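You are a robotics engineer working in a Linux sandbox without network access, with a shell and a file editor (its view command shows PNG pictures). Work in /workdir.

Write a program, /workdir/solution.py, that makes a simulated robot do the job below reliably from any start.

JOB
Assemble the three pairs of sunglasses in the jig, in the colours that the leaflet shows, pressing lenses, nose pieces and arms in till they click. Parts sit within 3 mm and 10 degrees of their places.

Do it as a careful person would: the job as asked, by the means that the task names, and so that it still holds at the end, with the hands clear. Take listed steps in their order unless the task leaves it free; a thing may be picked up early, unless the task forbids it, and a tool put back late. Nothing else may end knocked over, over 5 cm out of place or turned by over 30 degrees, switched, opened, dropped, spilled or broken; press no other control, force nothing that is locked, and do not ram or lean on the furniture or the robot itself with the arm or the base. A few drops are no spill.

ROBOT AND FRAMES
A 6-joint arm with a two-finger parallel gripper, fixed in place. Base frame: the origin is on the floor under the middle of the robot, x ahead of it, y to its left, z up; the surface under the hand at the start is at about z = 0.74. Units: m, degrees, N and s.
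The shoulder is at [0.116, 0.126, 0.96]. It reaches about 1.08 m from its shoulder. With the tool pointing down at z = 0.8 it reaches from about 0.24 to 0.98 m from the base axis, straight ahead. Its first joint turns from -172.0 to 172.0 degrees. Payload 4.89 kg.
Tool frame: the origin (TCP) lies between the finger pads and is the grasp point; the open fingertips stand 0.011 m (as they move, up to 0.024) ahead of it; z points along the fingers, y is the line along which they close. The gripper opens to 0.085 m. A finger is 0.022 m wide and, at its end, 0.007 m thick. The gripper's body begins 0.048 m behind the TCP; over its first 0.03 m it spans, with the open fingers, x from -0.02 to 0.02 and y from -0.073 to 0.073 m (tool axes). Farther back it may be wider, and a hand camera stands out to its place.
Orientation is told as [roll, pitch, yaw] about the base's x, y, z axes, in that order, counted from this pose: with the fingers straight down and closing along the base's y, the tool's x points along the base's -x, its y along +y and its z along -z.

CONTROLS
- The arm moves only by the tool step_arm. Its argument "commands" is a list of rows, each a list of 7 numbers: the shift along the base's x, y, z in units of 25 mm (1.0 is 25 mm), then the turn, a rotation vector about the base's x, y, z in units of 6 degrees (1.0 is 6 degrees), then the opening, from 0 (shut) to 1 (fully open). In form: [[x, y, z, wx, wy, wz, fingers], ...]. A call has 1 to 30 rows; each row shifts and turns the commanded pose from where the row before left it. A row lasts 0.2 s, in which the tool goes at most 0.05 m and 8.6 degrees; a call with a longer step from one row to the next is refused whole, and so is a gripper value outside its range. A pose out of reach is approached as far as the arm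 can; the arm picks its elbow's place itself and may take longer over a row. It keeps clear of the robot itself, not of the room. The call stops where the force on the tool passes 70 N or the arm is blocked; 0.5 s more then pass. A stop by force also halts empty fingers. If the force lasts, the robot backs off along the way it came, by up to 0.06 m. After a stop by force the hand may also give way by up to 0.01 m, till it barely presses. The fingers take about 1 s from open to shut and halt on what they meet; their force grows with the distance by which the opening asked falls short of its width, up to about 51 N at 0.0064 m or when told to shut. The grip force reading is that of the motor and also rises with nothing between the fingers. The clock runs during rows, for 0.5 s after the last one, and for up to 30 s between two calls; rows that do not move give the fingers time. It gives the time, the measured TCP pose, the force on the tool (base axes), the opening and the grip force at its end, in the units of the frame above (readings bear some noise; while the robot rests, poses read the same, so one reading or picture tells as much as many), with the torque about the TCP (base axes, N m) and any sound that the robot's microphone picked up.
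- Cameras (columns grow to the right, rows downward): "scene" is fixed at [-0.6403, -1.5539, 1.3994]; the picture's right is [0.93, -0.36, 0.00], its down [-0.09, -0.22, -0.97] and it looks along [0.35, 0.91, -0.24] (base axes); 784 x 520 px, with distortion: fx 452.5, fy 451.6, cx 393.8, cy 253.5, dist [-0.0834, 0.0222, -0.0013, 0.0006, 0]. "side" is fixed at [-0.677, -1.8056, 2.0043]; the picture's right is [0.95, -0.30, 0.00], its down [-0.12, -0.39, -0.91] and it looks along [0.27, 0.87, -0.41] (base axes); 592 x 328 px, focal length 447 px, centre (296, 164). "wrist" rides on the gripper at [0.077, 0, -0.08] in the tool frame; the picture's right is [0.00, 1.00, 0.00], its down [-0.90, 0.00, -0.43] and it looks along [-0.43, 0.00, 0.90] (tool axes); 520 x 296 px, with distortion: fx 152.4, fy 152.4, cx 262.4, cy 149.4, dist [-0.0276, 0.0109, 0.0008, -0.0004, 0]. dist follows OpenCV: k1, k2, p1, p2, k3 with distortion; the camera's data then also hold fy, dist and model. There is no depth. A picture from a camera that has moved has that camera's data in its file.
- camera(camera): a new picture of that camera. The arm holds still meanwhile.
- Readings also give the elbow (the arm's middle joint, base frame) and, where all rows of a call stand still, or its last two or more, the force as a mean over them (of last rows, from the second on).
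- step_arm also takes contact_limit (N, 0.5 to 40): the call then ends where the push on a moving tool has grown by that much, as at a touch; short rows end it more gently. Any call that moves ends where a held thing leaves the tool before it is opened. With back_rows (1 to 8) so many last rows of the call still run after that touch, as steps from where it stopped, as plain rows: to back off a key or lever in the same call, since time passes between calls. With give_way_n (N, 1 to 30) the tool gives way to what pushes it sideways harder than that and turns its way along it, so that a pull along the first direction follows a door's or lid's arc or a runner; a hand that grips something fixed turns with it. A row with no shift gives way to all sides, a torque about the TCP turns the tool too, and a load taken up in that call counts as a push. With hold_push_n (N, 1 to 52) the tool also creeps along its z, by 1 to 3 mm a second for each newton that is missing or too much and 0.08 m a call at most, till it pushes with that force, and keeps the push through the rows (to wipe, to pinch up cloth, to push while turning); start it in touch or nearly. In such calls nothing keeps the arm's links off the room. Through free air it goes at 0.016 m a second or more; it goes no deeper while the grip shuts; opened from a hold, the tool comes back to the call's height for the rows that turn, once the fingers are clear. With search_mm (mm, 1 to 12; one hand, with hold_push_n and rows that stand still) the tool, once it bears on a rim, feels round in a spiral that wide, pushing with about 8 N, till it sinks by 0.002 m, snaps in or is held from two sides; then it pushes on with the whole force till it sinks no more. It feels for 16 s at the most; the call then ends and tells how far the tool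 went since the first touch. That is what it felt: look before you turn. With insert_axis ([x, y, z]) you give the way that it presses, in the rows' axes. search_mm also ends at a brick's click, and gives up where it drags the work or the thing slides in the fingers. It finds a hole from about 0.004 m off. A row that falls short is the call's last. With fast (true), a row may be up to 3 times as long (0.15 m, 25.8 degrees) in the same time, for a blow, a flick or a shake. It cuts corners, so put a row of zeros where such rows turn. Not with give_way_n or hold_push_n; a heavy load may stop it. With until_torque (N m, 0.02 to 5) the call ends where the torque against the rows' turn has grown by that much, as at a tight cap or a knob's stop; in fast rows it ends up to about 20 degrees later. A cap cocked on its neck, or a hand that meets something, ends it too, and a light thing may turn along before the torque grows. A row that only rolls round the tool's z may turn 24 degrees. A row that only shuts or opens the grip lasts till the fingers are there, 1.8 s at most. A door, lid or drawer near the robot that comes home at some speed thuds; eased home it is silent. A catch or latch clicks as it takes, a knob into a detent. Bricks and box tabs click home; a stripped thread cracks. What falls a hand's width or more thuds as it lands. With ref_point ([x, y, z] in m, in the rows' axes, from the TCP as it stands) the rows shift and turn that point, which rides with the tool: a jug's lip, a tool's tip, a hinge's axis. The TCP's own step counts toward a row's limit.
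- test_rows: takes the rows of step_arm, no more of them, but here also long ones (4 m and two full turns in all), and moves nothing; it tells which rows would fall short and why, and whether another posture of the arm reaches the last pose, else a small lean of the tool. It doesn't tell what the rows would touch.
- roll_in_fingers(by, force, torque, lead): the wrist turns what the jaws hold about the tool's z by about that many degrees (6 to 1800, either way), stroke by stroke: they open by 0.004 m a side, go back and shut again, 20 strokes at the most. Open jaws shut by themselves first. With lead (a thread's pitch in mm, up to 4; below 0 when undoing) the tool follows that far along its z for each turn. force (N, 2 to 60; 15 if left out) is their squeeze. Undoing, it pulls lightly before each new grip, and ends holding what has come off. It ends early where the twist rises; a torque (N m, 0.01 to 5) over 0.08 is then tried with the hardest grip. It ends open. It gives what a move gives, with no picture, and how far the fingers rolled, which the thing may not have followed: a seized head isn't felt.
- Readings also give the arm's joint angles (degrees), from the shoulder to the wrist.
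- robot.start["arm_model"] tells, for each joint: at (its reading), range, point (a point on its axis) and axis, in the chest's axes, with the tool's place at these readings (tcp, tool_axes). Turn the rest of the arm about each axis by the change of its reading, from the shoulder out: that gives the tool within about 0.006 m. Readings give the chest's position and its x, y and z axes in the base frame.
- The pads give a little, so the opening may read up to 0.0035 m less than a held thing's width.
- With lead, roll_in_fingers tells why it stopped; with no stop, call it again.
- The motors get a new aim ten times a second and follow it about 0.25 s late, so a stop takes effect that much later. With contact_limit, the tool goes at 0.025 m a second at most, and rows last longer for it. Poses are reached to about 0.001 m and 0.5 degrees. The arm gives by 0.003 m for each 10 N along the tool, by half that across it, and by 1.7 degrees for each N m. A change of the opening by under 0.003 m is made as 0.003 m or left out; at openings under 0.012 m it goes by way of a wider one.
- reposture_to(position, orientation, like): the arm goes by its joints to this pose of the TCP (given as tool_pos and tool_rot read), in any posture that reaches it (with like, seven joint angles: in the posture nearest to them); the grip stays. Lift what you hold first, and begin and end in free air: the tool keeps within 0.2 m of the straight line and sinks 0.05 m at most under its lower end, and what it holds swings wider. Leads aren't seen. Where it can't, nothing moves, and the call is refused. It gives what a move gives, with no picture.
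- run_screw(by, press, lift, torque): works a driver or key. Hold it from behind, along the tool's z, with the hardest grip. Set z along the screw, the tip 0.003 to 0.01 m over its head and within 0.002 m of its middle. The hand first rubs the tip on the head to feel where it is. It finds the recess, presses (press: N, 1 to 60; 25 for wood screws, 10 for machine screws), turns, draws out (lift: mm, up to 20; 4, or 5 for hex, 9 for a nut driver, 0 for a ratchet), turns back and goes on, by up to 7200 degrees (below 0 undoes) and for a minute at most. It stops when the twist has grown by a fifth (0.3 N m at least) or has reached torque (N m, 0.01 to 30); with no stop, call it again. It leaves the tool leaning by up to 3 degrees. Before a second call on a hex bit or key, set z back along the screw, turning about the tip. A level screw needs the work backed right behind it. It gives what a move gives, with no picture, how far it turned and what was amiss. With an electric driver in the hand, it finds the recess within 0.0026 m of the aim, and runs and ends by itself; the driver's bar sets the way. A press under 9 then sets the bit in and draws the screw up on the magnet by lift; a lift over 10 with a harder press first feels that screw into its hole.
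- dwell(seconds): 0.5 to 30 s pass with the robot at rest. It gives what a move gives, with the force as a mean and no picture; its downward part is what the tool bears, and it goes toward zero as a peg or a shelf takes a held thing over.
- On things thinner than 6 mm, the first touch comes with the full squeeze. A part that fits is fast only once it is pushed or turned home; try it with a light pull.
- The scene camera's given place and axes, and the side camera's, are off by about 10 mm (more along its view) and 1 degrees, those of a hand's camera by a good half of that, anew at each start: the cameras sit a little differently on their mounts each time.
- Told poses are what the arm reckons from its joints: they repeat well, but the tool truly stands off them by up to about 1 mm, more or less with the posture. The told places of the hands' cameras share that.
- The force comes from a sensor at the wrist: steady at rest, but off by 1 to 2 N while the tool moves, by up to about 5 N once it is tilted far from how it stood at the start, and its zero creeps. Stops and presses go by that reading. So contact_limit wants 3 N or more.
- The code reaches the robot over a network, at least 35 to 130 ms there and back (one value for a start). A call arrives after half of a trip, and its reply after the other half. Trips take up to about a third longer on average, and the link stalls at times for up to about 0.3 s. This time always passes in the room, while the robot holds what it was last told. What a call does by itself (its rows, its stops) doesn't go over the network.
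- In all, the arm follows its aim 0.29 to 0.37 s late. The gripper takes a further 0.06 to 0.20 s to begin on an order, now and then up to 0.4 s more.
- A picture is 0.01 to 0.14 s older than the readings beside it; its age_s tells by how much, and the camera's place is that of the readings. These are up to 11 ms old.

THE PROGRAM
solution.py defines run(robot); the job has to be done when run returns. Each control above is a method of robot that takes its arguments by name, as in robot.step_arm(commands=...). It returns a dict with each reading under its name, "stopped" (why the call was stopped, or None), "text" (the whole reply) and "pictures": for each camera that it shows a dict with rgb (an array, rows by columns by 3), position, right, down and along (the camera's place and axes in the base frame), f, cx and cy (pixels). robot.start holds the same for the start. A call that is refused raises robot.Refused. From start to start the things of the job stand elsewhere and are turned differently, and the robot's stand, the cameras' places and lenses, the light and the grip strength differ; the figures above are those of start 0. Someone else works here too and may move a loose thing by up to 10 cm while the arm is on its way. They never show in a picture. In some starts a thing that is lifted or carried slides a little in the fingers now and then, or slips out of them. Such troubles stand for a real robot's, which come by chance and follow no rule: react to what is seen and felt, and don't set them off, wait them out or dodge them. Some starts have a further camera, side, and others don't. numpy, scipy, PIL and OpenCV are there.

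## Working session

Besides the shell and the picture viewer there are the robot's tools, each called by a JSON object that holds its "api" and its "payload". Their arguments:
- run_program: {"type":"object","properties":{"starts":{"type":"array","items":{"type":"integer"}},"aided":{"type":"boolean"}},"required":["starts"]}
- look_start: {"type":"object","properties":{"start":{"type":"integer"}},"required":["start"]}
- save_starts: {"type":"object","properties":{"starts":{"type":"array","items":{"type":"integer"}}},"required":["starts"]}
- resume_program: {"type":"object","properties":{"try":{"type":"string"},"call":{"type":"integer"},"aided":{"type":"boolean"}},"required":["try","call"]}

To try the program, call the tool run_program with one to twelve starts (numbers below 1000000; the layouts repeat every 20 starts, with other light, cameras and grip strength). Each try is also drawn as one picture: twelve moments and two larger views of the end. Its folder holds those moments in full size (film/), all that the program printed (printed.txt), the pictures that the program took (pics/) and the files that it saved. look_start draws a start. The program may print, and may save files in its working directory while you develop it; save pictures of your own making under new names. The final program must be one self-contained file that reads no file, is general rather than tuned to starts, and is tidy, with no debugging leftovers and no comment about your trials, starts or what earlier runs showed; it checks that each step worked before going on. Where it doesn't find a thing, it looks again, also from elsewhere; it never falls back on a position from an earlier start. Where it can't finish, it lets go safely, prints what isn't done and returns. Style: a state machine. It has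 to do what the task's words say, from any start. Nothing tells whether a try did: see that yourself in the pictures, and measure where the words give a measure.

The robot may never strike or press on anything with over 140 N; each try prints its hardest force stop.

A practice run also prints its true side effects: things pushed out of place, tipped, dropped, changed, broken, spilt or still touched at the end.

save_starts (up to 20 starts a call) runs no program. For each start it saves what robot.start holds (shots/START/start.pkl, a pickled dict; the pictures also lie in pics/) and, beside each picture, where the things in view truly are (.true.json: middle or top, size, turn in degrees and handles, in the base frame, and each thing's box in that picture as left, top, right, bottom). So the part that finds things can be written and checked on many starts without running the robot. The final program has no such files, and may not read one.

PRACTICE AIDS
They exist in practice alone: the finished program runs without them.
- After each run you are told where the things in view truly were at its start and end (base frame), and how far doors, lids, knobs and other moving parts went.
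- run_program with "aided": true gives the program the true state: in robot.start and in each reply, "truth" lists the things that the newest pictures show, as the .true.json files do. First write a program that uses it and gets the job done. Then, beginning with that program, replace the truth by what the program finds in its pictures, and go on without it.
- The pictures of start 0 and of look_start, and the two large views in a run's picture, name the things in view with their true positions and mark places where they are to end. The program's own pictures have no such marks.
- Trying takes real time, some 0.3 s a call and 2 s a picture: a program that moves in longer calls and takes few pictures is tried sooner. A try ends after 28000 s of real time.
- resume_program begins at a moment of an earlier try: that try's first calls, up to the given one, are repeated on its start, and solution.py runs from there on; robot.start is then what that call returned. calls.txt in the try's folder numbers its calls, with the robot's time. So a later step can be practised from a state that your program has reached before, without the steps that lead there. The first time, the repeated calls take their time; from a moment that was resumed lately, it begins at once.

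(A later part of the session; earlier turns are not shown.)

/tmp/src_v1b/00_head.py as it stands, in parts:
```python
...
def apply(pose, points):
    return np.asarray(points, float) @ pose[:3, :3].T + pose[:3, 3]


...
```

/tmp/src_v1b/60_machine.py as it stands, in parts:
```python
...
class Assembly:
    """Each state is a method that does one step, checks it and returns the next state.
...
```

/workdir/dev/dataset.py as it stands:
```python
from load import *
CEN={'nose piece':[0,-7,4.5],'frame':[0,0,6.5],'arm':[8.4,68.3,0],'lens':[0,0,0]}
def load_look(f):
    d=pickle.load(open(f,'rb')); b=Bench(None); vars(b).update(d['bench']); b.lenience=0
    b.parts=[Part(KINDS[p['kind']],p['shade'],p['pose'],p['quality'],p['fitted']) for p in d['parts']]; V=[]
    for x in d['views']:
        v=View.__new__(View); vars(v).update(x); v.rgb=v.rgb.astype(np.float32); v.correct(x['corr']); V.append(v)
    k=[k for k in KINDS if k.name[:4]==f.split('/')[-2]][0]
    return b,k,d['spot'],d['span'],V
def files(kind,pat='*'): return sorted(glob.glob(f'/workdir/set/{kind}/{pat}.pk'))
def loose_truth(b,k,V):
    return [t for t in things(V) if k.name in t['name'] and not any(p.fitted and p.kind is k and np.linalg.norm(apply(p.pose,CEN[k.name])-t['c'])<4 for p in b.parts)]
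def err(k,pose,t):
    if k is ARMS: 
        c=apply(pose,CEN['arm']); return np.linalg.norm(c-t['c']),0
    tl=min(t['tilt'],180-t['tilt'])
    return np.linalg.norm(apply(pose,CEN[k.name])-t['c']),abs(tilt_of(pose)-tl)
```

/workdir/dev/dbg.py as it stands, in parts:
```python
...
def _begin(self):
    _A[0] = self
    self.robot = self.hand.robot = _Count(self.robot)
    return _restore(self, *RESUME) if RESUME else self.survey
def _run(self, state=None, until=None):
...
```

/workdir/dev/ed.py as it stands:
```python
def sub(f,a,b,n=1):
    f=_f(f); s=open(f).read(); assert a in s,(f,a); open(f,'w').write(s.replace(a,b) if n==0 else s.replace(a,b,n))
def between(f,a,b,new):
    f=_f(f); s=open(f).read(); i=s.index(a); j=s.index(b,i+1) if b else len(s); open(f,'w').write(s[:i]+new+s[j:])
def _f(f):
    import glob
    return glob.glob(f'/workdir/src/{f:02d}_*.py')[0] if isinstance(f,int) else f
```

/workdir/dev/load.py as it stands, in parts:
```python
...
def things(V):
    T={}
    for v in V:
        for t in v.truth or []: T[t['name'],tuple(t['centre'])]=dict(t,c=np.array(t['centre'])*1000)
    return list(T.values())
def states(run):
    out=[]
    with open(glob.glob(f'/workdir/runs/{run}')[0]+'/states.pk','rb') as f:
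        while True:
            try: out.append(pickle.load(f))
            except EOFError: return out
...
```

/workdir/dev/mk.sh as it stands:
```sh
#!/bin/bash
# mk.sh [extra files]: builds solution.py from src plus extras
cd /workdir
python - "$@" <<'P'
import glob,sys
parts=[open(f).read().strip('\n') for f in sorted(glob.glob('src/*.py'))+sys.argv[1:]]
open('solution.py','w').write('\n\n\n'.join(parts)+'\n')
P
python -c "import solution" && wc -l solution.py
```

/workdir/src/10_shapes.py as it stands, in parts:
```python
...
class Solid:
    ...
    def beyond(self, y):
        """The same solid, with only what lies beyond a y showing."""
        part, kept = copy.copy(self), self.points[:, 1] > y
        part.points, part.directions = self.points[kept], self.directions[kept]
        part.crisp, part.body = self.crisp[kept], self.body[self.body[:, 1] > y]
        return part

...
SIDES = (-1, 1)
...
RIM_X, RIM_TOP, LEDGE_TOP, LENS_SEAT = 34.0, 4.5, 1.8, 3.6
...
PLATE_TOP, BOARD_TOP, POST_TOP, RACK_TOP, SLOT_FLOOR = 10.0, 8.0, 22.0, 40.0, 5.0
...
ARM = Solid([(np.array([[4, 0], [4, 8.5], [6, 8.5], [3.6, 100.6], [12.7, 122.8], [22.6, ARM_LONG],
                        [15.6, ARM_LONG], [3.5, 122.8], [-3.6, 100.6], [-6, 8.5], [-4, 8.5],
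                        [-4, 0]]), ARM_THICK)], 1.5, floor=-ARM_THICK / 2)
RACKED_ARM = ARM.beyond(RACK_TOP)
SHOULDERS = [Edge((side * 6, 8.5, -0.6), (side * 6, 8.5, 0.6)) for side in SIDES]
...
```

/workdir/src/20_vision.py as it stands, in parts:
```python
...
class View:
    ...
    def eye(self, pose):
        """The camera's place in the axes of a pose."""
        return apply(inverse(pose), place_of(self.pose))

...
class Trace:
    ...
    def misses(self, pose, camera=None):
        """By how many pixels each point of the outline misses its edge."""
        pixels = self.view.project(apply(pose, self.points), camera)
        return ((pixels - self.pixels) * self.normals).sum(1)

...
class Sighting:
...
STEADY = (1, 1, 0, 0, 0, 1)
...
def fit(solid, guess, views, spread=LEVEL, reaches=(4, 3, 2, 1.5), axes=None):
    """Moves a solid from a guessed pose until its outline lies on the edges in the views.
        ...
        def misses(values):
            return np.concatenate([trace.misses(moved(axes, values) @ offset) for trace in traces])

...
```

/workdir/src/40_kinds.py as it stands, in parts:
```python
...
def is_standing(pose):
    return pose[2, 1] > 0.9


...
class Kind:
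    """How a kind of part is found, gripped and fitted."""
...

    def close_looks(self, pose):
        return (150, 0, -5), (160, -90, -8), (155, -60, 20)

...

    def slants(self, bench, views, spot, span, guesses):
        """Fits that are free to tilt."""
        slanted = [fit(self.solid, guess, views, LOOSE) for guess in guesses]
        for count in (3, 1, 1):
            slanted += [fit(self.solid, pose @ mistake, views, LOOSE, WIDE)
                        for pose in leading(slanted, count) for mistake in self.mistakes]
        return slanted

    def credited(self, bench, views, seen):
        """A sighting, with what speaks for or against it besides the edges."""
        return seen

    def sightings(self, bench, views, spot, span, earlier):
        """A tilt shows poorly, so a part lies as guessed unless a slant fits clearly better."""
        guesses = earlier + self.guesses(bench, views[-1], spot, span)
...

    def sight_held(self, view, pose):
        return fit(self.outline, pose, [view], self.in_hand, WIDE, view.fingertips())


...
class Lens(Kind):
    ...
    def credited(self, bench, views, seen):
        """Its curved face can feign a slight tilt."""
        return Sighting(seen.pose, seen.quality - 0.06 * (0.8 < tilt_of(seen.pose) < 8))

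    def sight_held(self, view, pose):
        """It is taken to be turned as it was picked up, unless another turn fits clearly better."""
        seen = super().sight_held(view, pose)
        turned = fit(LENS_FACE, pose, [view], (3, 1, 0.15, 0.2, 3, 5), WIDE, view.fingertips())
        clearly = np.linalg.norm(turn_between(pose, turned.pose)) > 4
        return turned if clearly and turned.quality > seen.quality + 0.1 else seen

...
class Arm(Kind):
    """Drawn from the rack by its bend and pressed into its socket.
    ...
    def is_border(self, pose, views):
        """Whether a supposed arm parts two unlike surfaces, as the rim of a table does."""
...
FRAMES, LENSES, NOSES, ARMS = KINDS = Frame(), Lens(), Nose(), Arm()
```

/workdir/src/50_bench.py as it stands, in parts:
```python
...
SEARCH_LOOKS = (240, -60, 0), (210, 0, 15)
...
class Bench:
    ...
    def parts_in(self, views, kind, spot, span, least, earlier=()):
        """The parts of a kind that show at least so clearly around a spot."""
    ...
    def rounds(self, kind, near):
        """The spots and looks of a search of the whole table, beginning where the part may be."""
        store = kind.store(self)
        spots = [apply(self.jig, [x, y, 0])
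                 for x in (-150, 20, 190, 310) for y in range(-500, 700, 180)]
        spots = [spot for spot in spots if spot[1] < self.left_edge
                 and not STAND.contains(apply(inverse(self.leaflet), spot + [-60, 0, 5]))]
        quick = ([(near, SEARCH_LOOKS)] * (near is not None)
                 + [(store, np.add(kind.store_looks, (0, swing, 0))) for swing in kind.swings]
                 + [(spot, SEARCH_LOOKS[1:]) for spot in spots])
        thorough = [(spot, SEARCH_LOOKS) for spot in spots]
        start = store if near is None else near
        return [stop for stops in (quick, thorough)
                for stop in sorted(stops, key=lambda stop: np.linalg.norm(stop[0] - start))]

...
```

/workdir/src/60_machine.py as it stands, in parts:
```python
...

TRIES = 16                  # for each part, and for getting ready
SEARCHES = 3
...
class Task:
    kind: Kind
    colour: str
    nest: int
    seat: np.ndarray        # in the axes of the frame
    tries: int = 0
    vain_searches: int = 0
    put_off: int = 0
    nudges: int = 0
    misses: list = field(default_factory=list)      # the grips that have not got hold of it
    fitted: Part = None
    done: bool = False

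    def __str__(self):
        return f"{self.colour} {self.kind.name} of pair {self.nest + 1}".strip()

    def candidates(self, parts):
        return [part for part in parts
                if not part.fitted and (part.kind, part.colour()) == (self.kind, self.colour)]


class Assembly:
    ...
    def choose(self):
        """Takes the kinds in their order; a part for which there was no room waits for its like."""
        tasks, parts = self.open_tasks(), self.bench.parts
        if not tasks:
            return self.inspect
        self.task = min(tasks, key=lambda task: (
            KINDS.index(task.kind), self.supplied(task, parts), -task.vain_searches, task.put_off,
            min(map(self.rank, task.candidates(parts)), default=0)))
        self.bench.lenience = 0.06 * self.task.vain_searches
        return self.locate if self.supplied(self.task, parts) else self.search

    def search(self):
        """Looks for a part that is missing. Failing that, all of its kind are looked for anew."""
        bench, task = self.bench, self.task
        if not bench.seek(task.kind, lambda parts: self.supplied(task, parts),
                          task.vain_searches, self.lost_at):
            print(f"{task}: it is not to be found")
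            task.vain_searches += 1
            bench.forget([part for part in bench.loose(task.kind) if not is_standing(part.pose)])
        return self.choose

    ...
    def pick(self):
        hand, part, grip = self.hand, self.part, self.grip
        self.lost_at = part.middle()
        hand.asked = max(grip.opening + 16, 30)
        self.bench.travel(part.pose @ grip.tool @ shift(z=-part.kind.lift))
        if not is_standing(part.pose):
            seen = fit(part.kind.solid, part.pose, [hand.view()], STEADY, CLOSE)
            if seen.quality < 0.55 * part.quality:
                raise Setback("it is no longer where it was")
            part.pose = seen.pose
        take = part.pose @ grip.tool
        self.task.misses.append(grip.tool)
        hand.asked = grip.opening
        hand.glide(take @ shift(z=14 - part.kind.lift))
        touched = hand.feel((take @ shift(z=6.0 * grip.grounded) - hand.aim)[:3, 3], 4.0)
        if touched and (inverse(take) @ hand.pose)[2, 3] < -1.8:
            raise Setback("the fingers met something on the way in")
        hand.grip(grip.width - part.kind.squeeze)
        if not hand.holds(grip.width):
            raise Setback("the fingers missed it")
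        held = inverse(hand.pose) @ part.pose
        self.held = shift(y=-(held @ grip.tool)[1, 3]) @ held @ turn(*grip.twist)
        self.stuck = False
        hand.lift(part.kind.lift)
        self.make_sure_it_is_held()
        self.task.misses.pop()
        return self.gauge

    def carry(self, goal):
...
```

View /workdir/v/a.png

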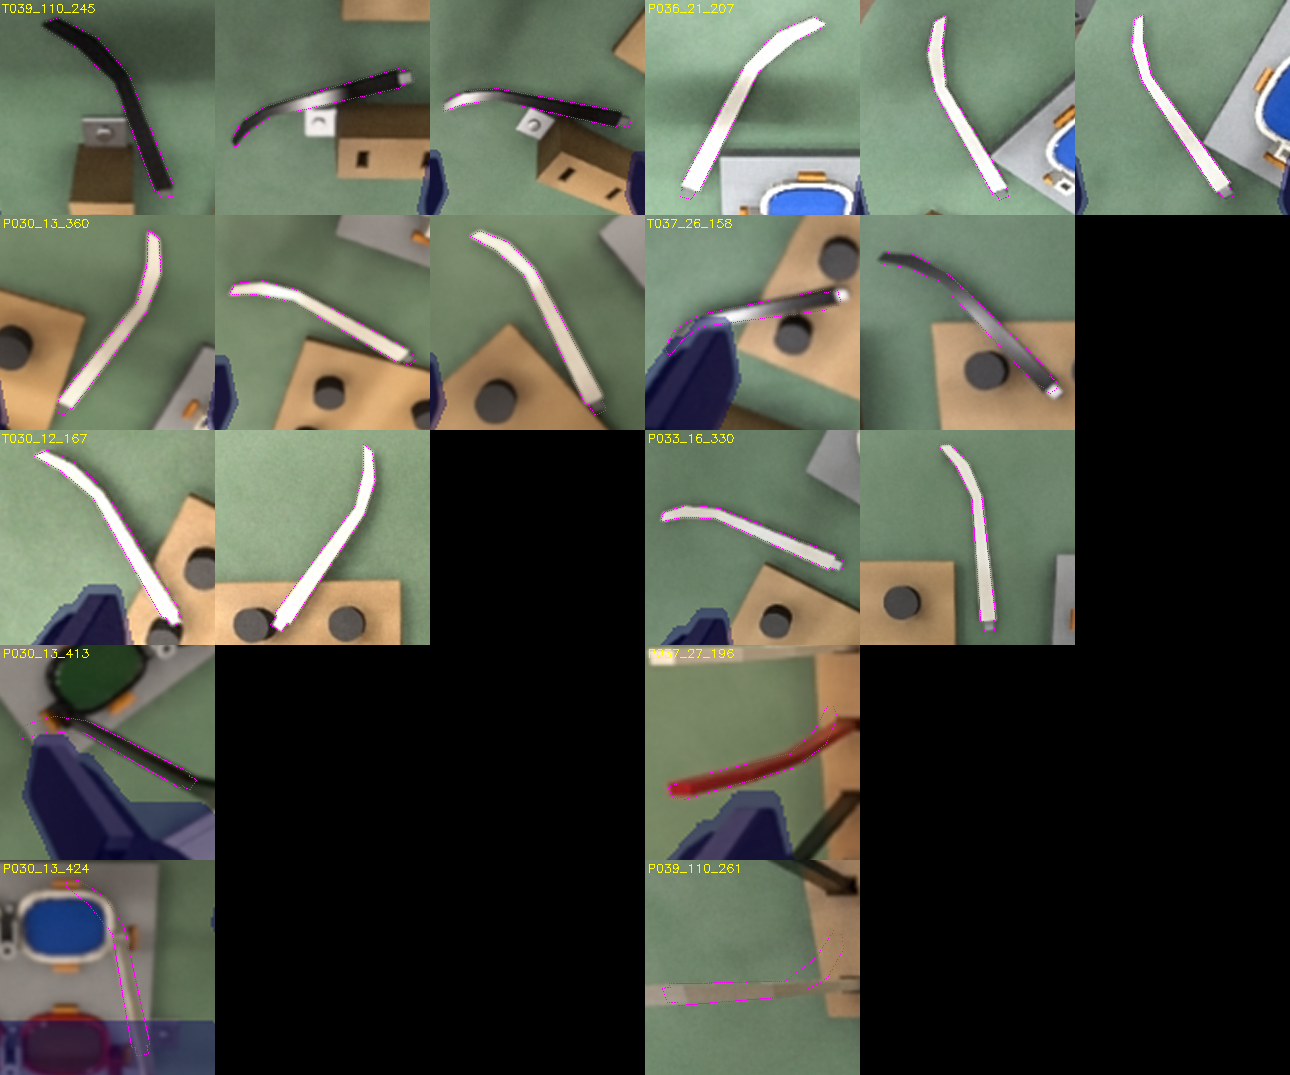

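```bash
cd /workdir && cat > dev/t8.py <<'E'
from dataset import *
import multiprocessing as mp
cv2.setNumThreads(1)
HOOK=ARM.beyond(108)
Arm.credited=Kind.credited
def one(f):
    b,k,spot,span,V=load_look(f)
    if spot[2]>795 or len(V)<2: return []
    b.parts=[p for p in b.parts if p.fitted or p.kind is not k or is_standing(p.pose)]
    out=[]
    for p in b.parts_in(V,k,spot,span,0.54):
        real=any(err(k,p.pose,t)[0]<25 for t in things(V) if 'arm' in t['name'])
        out.append((real,round(p.quality,2),round(fit(HOOK,p.pose,V,STEADY,(1.5,)).quality,2),int(k.is_border(p.pose,V)),f.split('/')[-1].replace('start','')[:-3]))
    return out
R=sum(mp.Pool(2).map(one,files('arm'),1),[])
for real in (True,False): print(real,' '.join(f'{q}/{h}/{b}'+(':'+n if not real or h<0.6 else '') for r,q,h,b,n in sorted(R) if r==real))
E
export OMP_NUM_THREADS=1 OPENBLAS_NUM_THREADS=1 PYTHONPATH=$PYTHONPATH:dev; time python dev/t8.py
```

```text
True 0.63/0.89/1 0.69/0.81/0 0.72/0.56/0:037_27_209_2_130 0.73/0.85/0 0.76/0.8/1 0.76/0.87/0 0.76/0.92/0 0.76/0.94/0 0.77/0.78/0 0.77/0.88/0 0.78/0.78/0 0.78/0.86/0 0.78/0.87/0 0.78/0.87/0 0.78/0.88/0 0.78/0.88/0 0.78/0.94/0 0.79/0.86/0 0.79/0.88/0 0.79/0.91/0 0.8/0.76/0 0.8/0.86/0 0.8/0.87/0 0.8/0.88/0 0.81/0.75/0 0.81/0.8/1 0.81/0.83/0 0.81/0.84/1 0.82/0.86/0 0.82/0.86/0 0.83/0.89/0 0.83/0.91/0 0.84/0.79/0 0.84/0.8/0 0.84/0.8/1 0.84/0.82/1 0.84/0.84/0 0.84/0.9/0 0.84/0.92/0 0.84/0.97/0 0.85/0.93/0 0.86/0.8/0 0.86/0.91/0 0.86/0.97/0 0.87/0.92/0 0.88/0.86/0 0.89/0.84/0 0.89/0.86/0
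False 0.56/0.48/1:030_12_167_2_130 0.56/0.6/0:036_21_204_2_130 0.61/0.52/1:030_13_444_2_130 0.62/0.34/1:039_110_290_2_130 0.63/0.34/1:039_110_290_2_130 0.64/0.42/1:039_110_436_3_24 0.72/0.84/1:030_13_442_2_130 0.77/0.85/0:036_21_210_3_24 0.77/0.88/0:030_13_360_3_24 0.84/0.93/0:030_13_346_2_130 0.85/0.94/0:033_16_330_2_130 0.85/0.96/0:036_21_207_3_24 0.91/0.89/0:036_21_204_2_130
real	2m58.008s
user	5m49.010s
sys	0m0.210s
```

```bash
cd /workdir && cat > dev/t.py <<'E'
from ed import *
between(40,'    def credited(self, bench, views, seen):\n        return Sighting(seen.pose, seen.quality - 0.15','    def sight_held(self, view, pose):\n        """Its sides','''    def credited(self, bench, views, seen):
        """Any long edge looks much like a lying arm, so its hook has to show too."""
        hook = fit(ARM_HOOK, seen.pose, views, STEADY, (1.5,))
        return Sighting(seen.pose, min(seen.quality, hook.quality + 0.1))

''')
sub(10,'RACKED_ARM = ARM.beyond(RACK_TOP)','RACKED_ARM, ARM_HOOK = ARM.beyond(RACK_TOP), ARM.beyond(108)')
sub(40,'''    def close_looks(self, pose):
        return (150''','''    def hideouts(self, bench):
        """The spots at which it may be missed unless they are looked at closely."""
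        return []

    def close_looks(self, pose):
        return (150''')
sub(40,'''    def slants(self, bench, views, spot, span, guesses):
        """On a frame''','''    def hideouts(self, bench):
        return [apply(part.pose, [side * RIM_X, 0, 0])
                for part in bench.parts if part.fitted and part.kind is FRAMES for side in SIDES]

    def slants(self, bench, views, spot, span, guesses):
        """On a frame''')
sub(50,'''                 + [(spot, SEARCH_LOOKS[1:]) for spot in spots])
''','''                 + [(spot, kind.close_looks(np.eye(4))) for spot in kind.hideouts(self)]
                 + [(spot, SEARCH_LOOKS[1:]) for spot in spots])
''')
sub(60,'''    tries: int = 0
''','''    tries: int = 0
    last_held: int = 0      # the try in which its part was last in the fingers
''')
sub(60,'''    def candidates(self, parts):''','''    def lenience(self):
        """More while its part is missing, and less while what seems to be it can't be gripped."""
        return 0.06 * self.vain_searches or -0.04 * np.clip(self.tries - self.last_held - 4, 0, 3)

    def candidates(self, parts):''')
sub(60,'self.bench.lenience = 0.06 * self.task.vain_searches','self.bench.lenience = self.task.lenience()')
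sub(60,'''        bench, task = self.bench, self.task
        if not bench.seek''','''        bench, task = self.bench, self.task
        task.tries += 1
        if not bench.seek''')
sub(60,'''        self.task.misses.pop()
''','''        self.task.misses.pop()
        self.task.last_held = self.task.tries
''')
sub(60,'TRIES = 16 ','TRIES = 20 ')
E
python dev/t.py; cat dev/x5.py dev/x7.py dev/x4.py dev/drop.py
```

```text
RESUME = ('033_start15', 488)
def _run5(A):
    _begin(A); _run(A, A.plan, until=['check']); A.hand.view('end')
Assembly.run = _run5
MAXFAIL = 6
# gathers pictures of nose pieces that were dropped on the jig
def _run7(A):
    rng = np.random.default_rng(int(abs(A.hand.pose[:3, 3]).sum() * 1000) + int(A.robot.start['pictures']['wrist']['rgb'].sum() % 1000))
    state = _begin(A); b, h = A.bench, A.hand; dropped = 0
    while state and dropped < 3:
        state = _run(A, state, until=['align', 'inspect', 'put_off', 'search'])
        if state is None or state == A.inspect or A.task.kind is ARMS or (A.task.kind is NOSES and state != A.align): break
        if A.task.kind is not NOSES:
            try: state = state()
            except Setback: state = A.recover
            continue
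        for k in range(500):
            at = A.frame_pose() @ A.seat @ shift(*rng.normal(0, 7 if dropped != 1 else 25, 2))
            goal = shift(z=22 + k / 12) @ at @ turn(z=rng.uniform(-60, 60)) @ turn(y=rng.choice([-1, 1]) * rng.uniform(38, 58))
            tool = goal @ inverse(A.held)
            if h.reaches(tool) and b.clear(tool, 30, 4, A.part): break
        try: A.carry(goal)
        except Setback: pass
        h.grip(24); A.held = None; h.back_off(50); b.forget([A.part]); A.task.tries = 99; dropped += 1; state = A.choose
    for t in A.tasks: t.tries = 0
    spot = apply(b.jig, [0, 0, 0]); A.lost_at = spot
    log(f"[{h.t:.0f}s c{A.robot.n}] choose GATHER"); _dump(A, A.choose)
    for a in range(2): b.look_for(NOSES, spot, 130, NOSES.swung(SEARCH_LOOKS, a), 0.08)
    T = [t for t in h.truth if 'nose' in t['name']]; print([(t['centre'], t['tilt']) for t in T])
    ph = [p.middle() for p in b.loose(NOSES) if min(np.linalg.norm(np.array(t['centre']) * 1000 - p.middle()) for t in T) > 20]
    for s in [np.array(t['centre']) * 1000 for t in T]:
        for a in range(2): b.forget(b.loose(NOSES)); b.look_for(NOSES, s + rng.normal(0, 3, 3), 24, NOSES.swung(NOSES.close_looks(None), a), 0.08)
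    for s in ph[:2]: b.forget(b.loose(NOSES)); b.look_for(NOSES, s, 24, NOSES.close_looks(None), 0.08)
Assembly.run = _run7
SEED, DROP = 1, {'lens': 0.45, 'frame': 0.25, 'nose piece': 0.25, 'arm': 0.05}
# drops a carried part at a random moment, at most once for each task
MAXFAIL, MAXT = 40, 7000
_rng = []; _dropped = set(); _rows = Hand.rows_along
def _rows2(self, poses):
    rows, A = _rows(self, poses), _A[0]
    if not _rng: _rng.append(np.random.default_rng(int(abs(self.pose[:3, 3]).sum() * 10) + SEED))
    names = [_sys._getframe(k).f_code.co_name for k in range(1, 7)]
    if 'carry' in names and A.task not in _dropped and A.grip.direct and apart(poses[0], poses[-1]) > 60:
        _dropped.add(A.task)
        if _rng[0].random() < DROP.get(A.task.kind.name, 0):
            k = max(0, int(_rng[0].integers(len(rows))) - 1); log('   DROP', k, len(rows), desc(poses[k]))
            for r in rows[k:]: r[6] = (self.opening + 9) / 85
            self.cut = poses[min(k + 3, len(poses) - 1)]
            return rows[:k + 3]
    return rows
Hand.rows_along = _rows2
_glide = Hand.glide
def _glide2(self, goal, stride=40.0):
    self.cut = None; _glide(self, goal, stride)
    if self.cut is not None:
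        self.aim = self.cut; self.asked = self.opening; raise Setback('DROPPED')
Hand.glide = _glide2
```

```bash
cd /workdir && cat > dev/x5.py <<'E'
CASES = [('040_start115', 569), ('040_start41', 645), ('040_start42', 608), ('040_start43', 594), ('040_start46', 642), ('040_start47', 781)]
STOP_AT = 'arm'
def _case(A):
    def gap(case):
        with open(f'/workdir/runs/{case[0]}/states.pk', 'rb') as f:
            d = _pk.load(f)
            while d['call'] != case[1]: d = _pk.load(f)
        return abs(d['hand']['aim'] - A.hand.pose).max()
    return min(CASES, key=gap)
def _run5(A):
    global RESUME
    RESUME = _case(A); state = _begin(A)
    for t in A.tasks: t.tries = 99 * (t.kind.name == STOP_AT)
    _run(A, A.choose if STOP_AT else state)
Assembly.run = _run5
E
dev/mk.sh dev/dbg.py dev/x5.py; ls runs | tail -8
```

```text
2143 solution.py
039_start110
039_start115
040_start115
040_start41
040_start42
040_start43
040_start46
040_start47
```

{"api": "resume_program", "payload": {"try": "040_start43", "call": 594, "aided": true}}

```text
start 43: the program ran to its end; ended at 3520 s after 1296 calls; force stops 0; side effects: none; picture: runs/041_start43/film.png
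truly, at the start (base frame, m): black frame middle [0.442, 0.058, 0.747], turned 83.0 degrees; red frame middle [0.472, 0.329, 0.747], turned -111.0 degrees; white frame middle [0.669, 0.241, 0.747], turned -104.0 degrees; green lens middle [0.517, -0.263, 0.763], turned -93.0 degrees; green lens middle [0.625, -0.346, 0.757], turned -85.0 degrees; brown lens middle [0.52, -0.342, 0.763], turned -79.0 degrees; brown lens middle [0.68, -0.26, 0.763], turned -86.0 degrees; blue lens middle [0.603, -0.27, 0.763], turned -82.0 degrees; blue lens middle [0.685, -0.338, 0.763], turned -90.0 degrees; nose piece middle [0.541, 0.162, 0.745], turned -157.0 degrees; nose piece middle [0.599, 0.079, 0.745], turned 55.0 degrees; black arm middle [0.66, -0.461, 0.814], turned 0.0 degrees; black arm middle [0.54, -0.461, 0.814], turned 0.0 degrees; red arm middle [0.5, -0.461, 0.814], turned 0.0 degrees; red arm middle [0.62, -0.461, 0.814], turned 0.0 degrees; white arm middle [0.58, -0.461, 0.814], turned 0.0 degrees
truly, at the end (base frame, m): black frame middle [0.69, -0.071, 0.757], turned -90.0 degrees; red frame middle [0.606, -0.07, 0.757], turned -90.0 degrees; white frame middle [0.521, -0.071, 0.757], turned -90.0 degrees; green lens middle [0.69, -0.037, 0.754], turned -90.0 degrees; green lens middle [0.689, -0.105, 0.754], turned -91.0 degrees; brown lens middle [0.606, -0.036, 0.754], turned -91.0 degrees; brown lens middle [0.606, -0.104, 0.754], turned -89.0 degrees; blue lens middle [0.521, -0.105, 0.754], turned -89.0 degrees; blue lens middle [0.521, -0.037, 0.754], turned -90.0 degrees; nose piece middle [0.524, -0.071, 0.76], turned 91.0 degrees; nose piece middle [0.625, 0.252, 0.746], turned -90.0 degrees; nose piece middle [0.608, -0.07, 0.76], turned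 -90.0 degrees; black arm middle [0.66, -0.461, 0.814], turned 0.0 degrees; black arm middle [0.54, -0.461, 0.814], turned 0.0 degrees; red arm middle [0.5, -0.461, 0.814], turned 0.0 degrees; red arm middle [0.62, -0.461, 0.814], turned 0.0 degrees
1128s pick nose piece of pair 3: the fingers missed it
1174s pick nose piece of pair 3: the fingers missed it
1207s pick nose piece of pair 3: the fingers missed it
1246s pick nose piece of pair 3: the fingers missed it
1289s pick nose piece of pair 3: the fingers missed it
1326s pick nose piece of pair 3: the fingers missed it
1365s pick nose piece of pair 3: the fingers missed it
1403s pick nose piece of pair 3: the fingers missed it
1441s pick nose piece of pair 3: the fingers missed it
1480s pick nose piece of pair 3: the fingers missed it
1524s pick nose piece of pair 3: the fingers missed it
nose piece of pair 3: there is no room to grip it
1580s pick nose piece of pair 2: the fingers missed it
nose piece of pair 2: there is no room to grip it
1635s pick nose piece of pair 1: the fingers missed it
1675s pick nose piece of pair 1: the fingers missed it
nose piece of pair 1: there is no room to grip it
1732s pick nose piece of pair 3: the fingers missed it
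nose piece of pair 3: there is no room to grip it
1930s review nose piece of pair 2: it doesn't lie in its seat
2106s review nose piece of pair 1: it doesn't lie in its seat
2124s locate nose piece of pair 1: it is no longer where it was
nose piece of pair 1: it is not to be found
3417s review nose piece of pair 1: it doesn't lie in its seat
```

{"api": "resume_program", "payload": {"try": "040_start41", "call": 645, "aided": true}}

```text
start 41: the program ran to its end; ended at 2252 s after 679 calls; force stops 0; side effects: none; picture: runs/042_start41/film.png
truly, at the start (base frame, m): black frame middle [0.696, 0.134, 0.747], turned -93.0 degrees; red frame middle [0.588, 0.257, 0.747], turned 52.0 degrees; white frame middle [0.924, 0.1, 0.747], turned 21.0 degrees; green lens middle [0.665, -0.273, 0.763], turned -90.0 degrees; green lens middle [0.75, -0.338, 0.763], turned -90.0 degrees; brown lens middle [0.658, -0.349, 0.763], turned -89.0 degrees; brown lens middle [0.83, -0.26, 0.762], turned -91.0 degrees; blue lens middle [0.75, -0.273, 0.763], turned -90.0 degrees; blue lens middle [0.835, -0.344, 0.763], turned -96.0 degrees; nose piece middle [0.78, 0.107, 0.745], turned -4.0 degrees; nose piece middle [0.577, 0.113, 0.745], turned 56.0 degrees; nose piece middle [0.794, 0.272, 0.745], turned 122.0 degrees; black arm middle [0.81, -0.461, 0.814], turned 0.0 degrees; black arm middle [0.69, -0.461, 0.814], turned 0.0 degrees; red arm middle [0.65, -0.461, 0.814], turned 0.0 degrees; red arm middle [0.77, -0.461, 0.814], turned 0.0 degrees
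truly, at the end (base frame, m): black frame middle [0.84, -0.07, 0.757], turned -90.0 degrees; red frame middle [0.754, -0.07, 0.757], turned -90.0 degrees; white frame middle [0.67, -0.071, 0.757], turned -90.0 degrees; green lens middle [0.841, -0.104, 0.754], turned -92.0 degrees; green lens middle [0.84, -0.036, 0.754], turned -90.0 degrees; brown lens middle [0.754, -0.104, 0.754], turned -90.0 degrees; brown lens middle [0.754, -0.036, 0.754], turned -91.0 degrees; blue lens middle [0.67, -0.105, 0.754], turned -92.0 degrees; blue lens middle [0.669, -0.037, 0.754], turned -89.0 degrees; nose piece middle [0.757, -0.07, 0.76], turned -88.0 degrees; nose piece middle [0.673, -0.071, 0.76], turned -88.0 degrees; nose piece middle [0.775, 0.14, 0.746], turned -90.0 degrees; black arm middle [0.81, -0.461, 0.814], turned 0.0 degrees; black arm middle [0.69, -0.461, 0.814], turned 0.0 degrees; red arm middle [0.65, -0.461, 0.814], turned 0.0 degrees; red arm middle [0.77, -0.461, 0.814], turned 0.0 degrees
nose piece of pair 3: there is no room to grip it
nose piece of pair 2: there is no room to grip it
nose piece of pair 1: there is no room to grip it
nose piece of pair 3: there is no room to grip it
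nose piece of pair 2: there is no room to grip it
nose piece of pair 1: there is no room to grip it
nose piece of pair 3: there is no room to grip it
nose piece of pair 2: there is no room to grip it
nose piece of pair 1: there is no room to grip it
nose piece of pair 3: there is no room to grip it
nose piece of pair 2: there is no room to grip it
nose piece of pair 1: there is no room to grip it
nose piece of pair 3: there is no room to grip it
nose piece of pair 2: there is no room to grip it
nose piece of pair 1: there is no room to grip it
nose piece of pair 3: there is no room to grip it
Not done: nose piece of pair 3, black arm of pair 3, black arm of pair 3, red arm of pair 2, red arm of pair 2, white arm of pair 1, white arm of pair 1
```

```bash
cd /workdir && head -75 runs/041_start43/log.txt | cut -c1-190
```

```text
[934s c594] choose nose piece of pair 1
[934s c594] search nose piece of pair 3
   look #1 nose piece [604.6 -70.4 739.8] 130 
       [10.3 10.4 10.5] q0.55 [609.8 -64.6 760.9] y-158.0 t85.2 | true-est [ 1.  -1.1 -1.2] y-140.0 t87 
       [10.9 11.2 11.9] q0.53 [533.6 -87.1 754.7] y-101.0 t0.7 | true-est [0.3 0.8 0.8] y-103.0 t0 
       [9.2 9.4 9.4] q0.44 [733.5 -83.3 740.9] y-87.8 t27.8 | true-est [-6.3  0.9  5.9] y99.0 t180
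   look #4 nose piece [603.2 -60.2 762.1] 24 
       [7.5 7.4 7.4] q0.60 [609.1 -65.8 761.8] y-164.8 t88.4 | true-est [ 1.  -0.8 -0.9] y-140.0 t87
   look #7 nose piece [527.  -85.8 759.2] 24 
       [4.9 4.8 4.7] q0.43 [533.7 -86.9 754.6] y-102.4 t0.7 | true-est [0.2 0.4 1. ] y-103.0 t0
   look #10 nose piece [729.6 -82.9 747.9] 24 
       [7.1 7.3 7.2] q0.57 [731.  -81.7 750. ] y-81.1 t11.9 | true-est [-0.5  0.1  0.4] y99.0 t180
   cpu 26
[998s c627] choose nose piece of pair 3
[998s c627] locate nose piece of pair 3
   look #13 nose piece [723.8 -82.  753.7] 24 
       [6.  6.  5.9] q0.50 [731.2 -82.  750. ] y-83.8 t11.8 | true-est [-0.7  0.   0.5] y99.0 t180
[1018s c636] plan nose piece of pair 3
   grip [-0.   1.  26.9] y-90.0 t12.0 12.4 17.4 17.3 False False take [728.6 -77.7 776.5] y-174.9 t10.9
[1018s c636] pick nose piece of pair 3
   fit pick nose #14 q0.51 [731.1 -81.8 750. ] y-83.6 t11.8 d[-0.1  0.2  0. ] r[-0.  -0.   0.2] | true-est [-0.6 -0.1  0.5] y99.0 t180
   feel False [728.6 -78.5 776.2] y-174.5 t10.8 [-0.2  0.5 -0.4] miss [ 27.9 -13.   -2.3]
   grip 0.0 -> 12.0 40.8N [728.6 -78.5 776.2] y-174.5 t10.8 [-0.1  0.5 -0.3]
[1042s c644] gauge nose piece of pair 3
[1042s c644] set_aside nose piece of pair 3
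   feel True [616.  149.3 766.5] y0.2 t12.1 [-0.4  1.2 -0.3] miss [-81.9 218.7 -15. ]
[1057s c649] choose nose piece of pair 3
[1057s c649] locate nose piece of pair 3
   look #17 nose piece [527.1 -85.5 759. ] 24 
       [4.9 4.8 4.7] q0.59 [533.8 -86.5 754.9] y-101.4 t0.6 | true-est [0.1 0.2 0.6] y-103.0 t0
[1070s c658] plan nose piece of pair 3
   grip [-0.  -6.7 26.5] y-0.0 t0.0 24.7 32.7 12.0 False False take [527.  -85.3 781.4] y-101.4 t0.6
[1070s c658] pick nose piece of pair 3
   fit pick nose #18 q0.71 [533.6 -86.5 754.9] y-101.6 t0.6 d[-0.2  0.1  0. ] r[ 0.   0.  -0.2] | true-est [0.3 0.1 0.6] y-103.0 t0
   feel False [526.8 -85.9 781.4] y-101.1 t0.5 [ 0.3  0.2 -0.6] miss [-171.9  -16.2    2.5]
   grip 4.7 -> 25.2 40.5N [526.8 -85.9 781.4] y-101.6 t0.5 [ 0.2  0.3 -0.4]
[1087s c665] gauge nose piece of pair 3
[1087s c665] set_aside nose piece of pair 3
   feel True [504.1 149.5 766.5] y0.0 t0.5 [-0.5  0.7  0. ] miss [-195.4  225.6  -15. ]
[1099s c670] choose nose piece of pair 3
[1099s c670] locate nose piece of pair 3
   look #21 nose piece [603.  -60.6 761.9] 24 
       [7.3 7.2 7.2] q0.67 [609.3 -65.8 761.7] y-165.3 t88.4 | true-est [ 0.9 -0.8 -0.8] y-140.0 t87
[1112s c679] plan nose piece of pair 3
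   grip [-23.1  -4.    5.2] y90.0 t88.4 9.0 23.0 0 False True take [603.9 -63.  784.9] y-75.3 t0.4
[1112s c679] pick nose piece of pair 3
   fit pick nose #22 q0.66 [609.2 -66.2 761.7] y-165.1 t88.4 d[-0.1 -0.3  0. ] r[-0.  -0.   0.3] | true-est [ 1.  -0.4 -0.8] y-140.0 t87
   feel False [603.  -62.4 778.8] y-75.0 t0.4 [-0.5  0.1  2.6] miss [-95.8   7.   -0.1]
   grip 0.0 -> 12.8 40.8N [606.4 -61.7 779.2] y-74.7 t0.9 [8.9 2.4 1.3]
   SETBACK the fingers missed it
[1128s c685] recover nose piece of pair 3
[1132s c687] choose nose piece of pair 3
[1132s c687] locate nose piece of pair 3
   look #25 nose piece [603.1 -60.9 761.8] 24 
       [7.3 7.2 7.2] q0.59 [610.5 -66.5 761.5] y-166.4 t88.6 | true-est [ 0.5 -0.2 -0.6] y-141.0 t87
[1149s c698] plan nose piece of pair 3
   grip [-23.1  -4.    5.1] y90.0 t88.6 9.0 23.0 0 False True take [605.2 -63.5 784.7] y-76.4 t0.4
[1149s c698] pick nose piece of pair 3
   fit pick nose #26 q0.64 [610.5 -66.6 761.5] y-166.9 t88.6 d[-0.  -0.1  0. ] r[-0.  -0.  -0.4] | true-est [ 0.4 -0.2 -0.6] y-141.0 t87
   feel True [604.8 -63.1 778.9] y-76.7 t0.4 [-0.1  0.6  0.1] miss [-94.1   6.3   0. ]
   grip 0.0 -> 12.8 40.1N [607.2 -63.1 779.6] y-76.5 t0.7 [ 7.3  0.9 -0.6]
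   SETBACK the fingers missed it
[1174s c704] recover nose piece of pair 3
[1178s c706] choose nose piece of pair 3
[1178s c706] locate nose piece of pair 3
   look #29 nose piece [604.6 -61.2 761.6] 24 
       [7.3 7.2 7.2] q0.70 [610.7 -66.7 761.5] y-168.5 t88.6 | true-est [ 1.1 -0.3 -0.6] y-143.0 t87
[1189s c715] plan nose piece of pair 3
   grip [-23.1  -4.    5.1] y90.0 t88.6 9.0 23.0 0 False True take [605.5 -63.5 784.7] y-78.5 t0.4
[1189s c715] pick nose piece of pair 3
   fit pick nose #30 q0.65 [610.8 -67.1 761.5] y-168.9 t88.6 d[ 0.1 -0.4  0. ] r[ 0.   0.  -0.4] | true-est [ 0.9  0.1 -0.6] y-143.0 t87
   feel False [606.1 -63.9 779. ] y-78.8 t0.3 [-0.4  0.8  4. ] miss [-92.8   5.5   0.1]
   grip 0.0 -> 12.8 41.4N [607.8 -63.8 779.1] y-78.7 t0.4 [5.8 0.6 3. ]
   SETBACK the fingers missed it
[1207s c721] recover nose piece of pair 3
```

```bash
cd /workdir && grep -v "fit \|feel\|push" runs/042_start41/log.txt | cut -c1-150 | head -120 | tail -90
```

```text
[1126s c738] choose nose piece of pair 3
[1126s c738] locate nose piece of pair 3
   look #30 nose piece [840.9 -60.9 762.7] 24 
       [5.3 5.3 5.2] q0.80 [846.6 -65.2 758.9] y-107.2 t33.7 | true-est [ 0.4  0.7 -0.6] y-107.0 t30
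[1138s c747] plan nose piece of pair 3
   grip [ 5.  -6.7 26.5] y180.0 t0.0 24.7 32.7 14.5 False False take [843.2 -53.1 783.7] y72.8 t33.7
[1138s c747] pick nose piece of pair 3
   grip 4.7 -> 25.2 45.1N [843.5 -53.1 783. ] y73.1 t33.7 [ 0.  -2.2  1.2]
[1159s c754] gauge nose piece of pair 3
[1159s c754] set_aside nose piece of pair 3
[1170s c759] choose nose piece of pair 3
[1170s c759] locate nose piece of pair 3
   look #34 nose piece [777.9 -79.4 759.4] 24 
       [5.3 5.2 5. ] q0.67 [785.8 -79.  756.6] y-55.1 t88.3 | true-est [ 0.   1.  -0.4] y-145.0 t90
[1183s c768] plan nose piece of pair 3
[1183s c768] put_off nose piece of pair 3
[1183s c768] choose nose piece of pair 3
[1183s c768] locate nose piece of pair 2
   look #37 nose piece [778.3 -78.8 759.3] 24 
       [7.  7.  6.9] q0.66 [785.8 -79.3 756.4] y-55.8 t88.1 | true-est [ 0.   1.2 -0.3] y-145.0 t90
[1201s c777] plan nose piece of pair 2
[1201s c777] put_off nose piece of pair 2
[1201s c777] choose nose piece of pair 2
[1201s c777] locate nose piece of pair 1
   look #40 nose piece [778.2 -79.  759.1] 24 
       [6.6 6.5 6.3] q0.67 [785.8 -79.4 756.4] y-55.0 t87.9 | true-est [ 0.1  1.4 -0.3] y-145.0 t90
[1219s c787] plan nose piece of pair 1
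[1219s c787] put_off nose piece of pair 1
[1219s c787] choose nose piece of pair 1
[1219s c787] locate nose piece of pair 3
   look #43 nose piece [778.2 -79.2 759.1] 24 
       [5.  4.8 4.7] q0.66 [785.5 -79.4 756.4] y-55.6 t88.0 | true-est [ 0.3  1.3 -0.3] y-145.0 t90
[1239s c796] plan nose piece of pair 3
[1239s c796] rake nose piece of pair 3
   grip 0.0 -> 0.0 36.4N [805.6 -75.5 815.1] y20.2 t19.6 [-1.3 -1.2  0.8]
[1263s c802] choose nose piece of pair 3
[1263s c802] locate nose piece of pair 2
   look #46 nose piece [791.9 -79.1 759.2] 24 
       [5.7 5.6 5.6] q0.65 [780.8 -71.8 756.2] y-52.4 t89.6 | true-est [ 0.5  0.2 -1.1] y-143.0 t90
[1281s c812] plan nose piece of pair 2
[1281s c812] rake nose piece of pair 2
   grip 0.0 -> 0.0 34.1N [819.4 -75.9 815.1] y19.7 t20.0 [-1.  -1.6  0.9]
[1304s c818] choose nose piece of pair 2
[1304s c818] locate nose piece of pair 1
   look #49 nose piece [792.8 -79.  759. ] 24 
       [7.  6.9 6.7] q0.69 [781.1 -72.  756.5] y-52.5 t90.0 | true-est [ 0.3  0.6 -1.1] y-143.0 t90
[1322s c828] plan nose piece of pair 1
[1322s c828] rake nose piece of pair 1
   grip 0.0 -> 0.0 34.5N [819.6 -75.5 814.4] y19.9 t20.0 [-1.1 -1.3  1. ]
[1345s c834] choose nose piece of pair 1
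[1345s c834] locate nose piece of pair 3
   look #52 nose piece [792.9 -79.4 758.9] 24 
       [7.1 7.1 7. ] q0.70 [782.6 -71.6 756.4] y-51.4 t90.0 | true-est [-0.3  0.2 -0.7] y-142.0 t90
[1358s c843] plan nose piece of pair 3
[1358s c843] put_off nose piece of pair 3
[1358s c843] choose nose piece of pair 3
[1358s c843] locate nose piece of pair 2
   look #55 nose piece [780.5 -79.  758.6] 24 
       [6.4 6.3 6.4] q0.66 [782.5 -71.9 756.4] y-51.8 t89.7 | true-est [-0.1  0.5 -0.7] y-142.0 t90
[1376s c852] plan nose piece of pair 2
[1376s c852] put_off nose piece of pair 2
[1376s c852] choose nose piece of pair 2
[1376s c852] locate nose piece of pair 1
   look #58 nose piece [780.4 -79.3 758.6] 24 
       [6.5 6.5 6.4] q0.67 [782.5 -72.  756.2] y-51.4 t89.4 | true-est [-0.2  0.6 -0.6] y-142.0 t90
[1394s c861] plan nose piece of pair 1
[1394s c861] put_off nose piece of pair 1
[1394s c861] choose nose piece of pair 1
[1394s c861] locate nose piece of pair 3
   look #61 nose piece [780.4 -79.4 758.5] 24 
       [6.4 6.3 6.1] q0.69 [782.  -71.9 756.5] y-51.2 t89.9 | true-est [ 0.3  0.6 -1. ] y-142.0 t90
[1414s c871] plan nose piece of pair 3
[1414s c871] rake nose piece of pair 3
   grip 0.0 -> 0.0 29.1N [ 787.8 -105.   813.8] y-60.1 t20.0 [-0.8  0.4  1.3]
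[1434s c877] choose nose piece of pair 3
[1434s c877] locate nose piece of pair 2
   look #64 nose piece [792.1 -72.3 758.9] 24 
       [7.7 7.7 7.8] q0.69 [783.2 -73.3 756.2] y-52.7 t90.0 | true-est [-0.6  0.9 -0.5] y-144.0 t90
[1449s c886] plan nose piece of pair 2
[1449s c886] rake nose piece of pair 2
   grip 0.0 -> 0.0 36.5N [799.7 -98.6 815. ] y-60.0 t20.0 [-0.7  0.5  1.3]
[1470s c892] choose nose piece of pair 2
[1470s c892] locate nose piece of pair 1
   look #67 nose piece [793.  -73.7 758.4] 24 
       [6.8 6.8 6.9] q0.73 [784.3 -74.3 756.2] y-53.7 t89.9 | true-est [-0.6 -0.2 -0.5] y-145.0 t90
[1484s c901] plan nose piece of pair 1
[1484s c901] rake nose piece of pair 1
   grip 0.0 -> 0.0 32.1N [800.5 -99.3 814.1] y-60.2 t19.7 [-0.9  0.   1.1]
[1504s c907] choose nose piece of pair 1
[1504s c907] locate nose piece of pair 3
```

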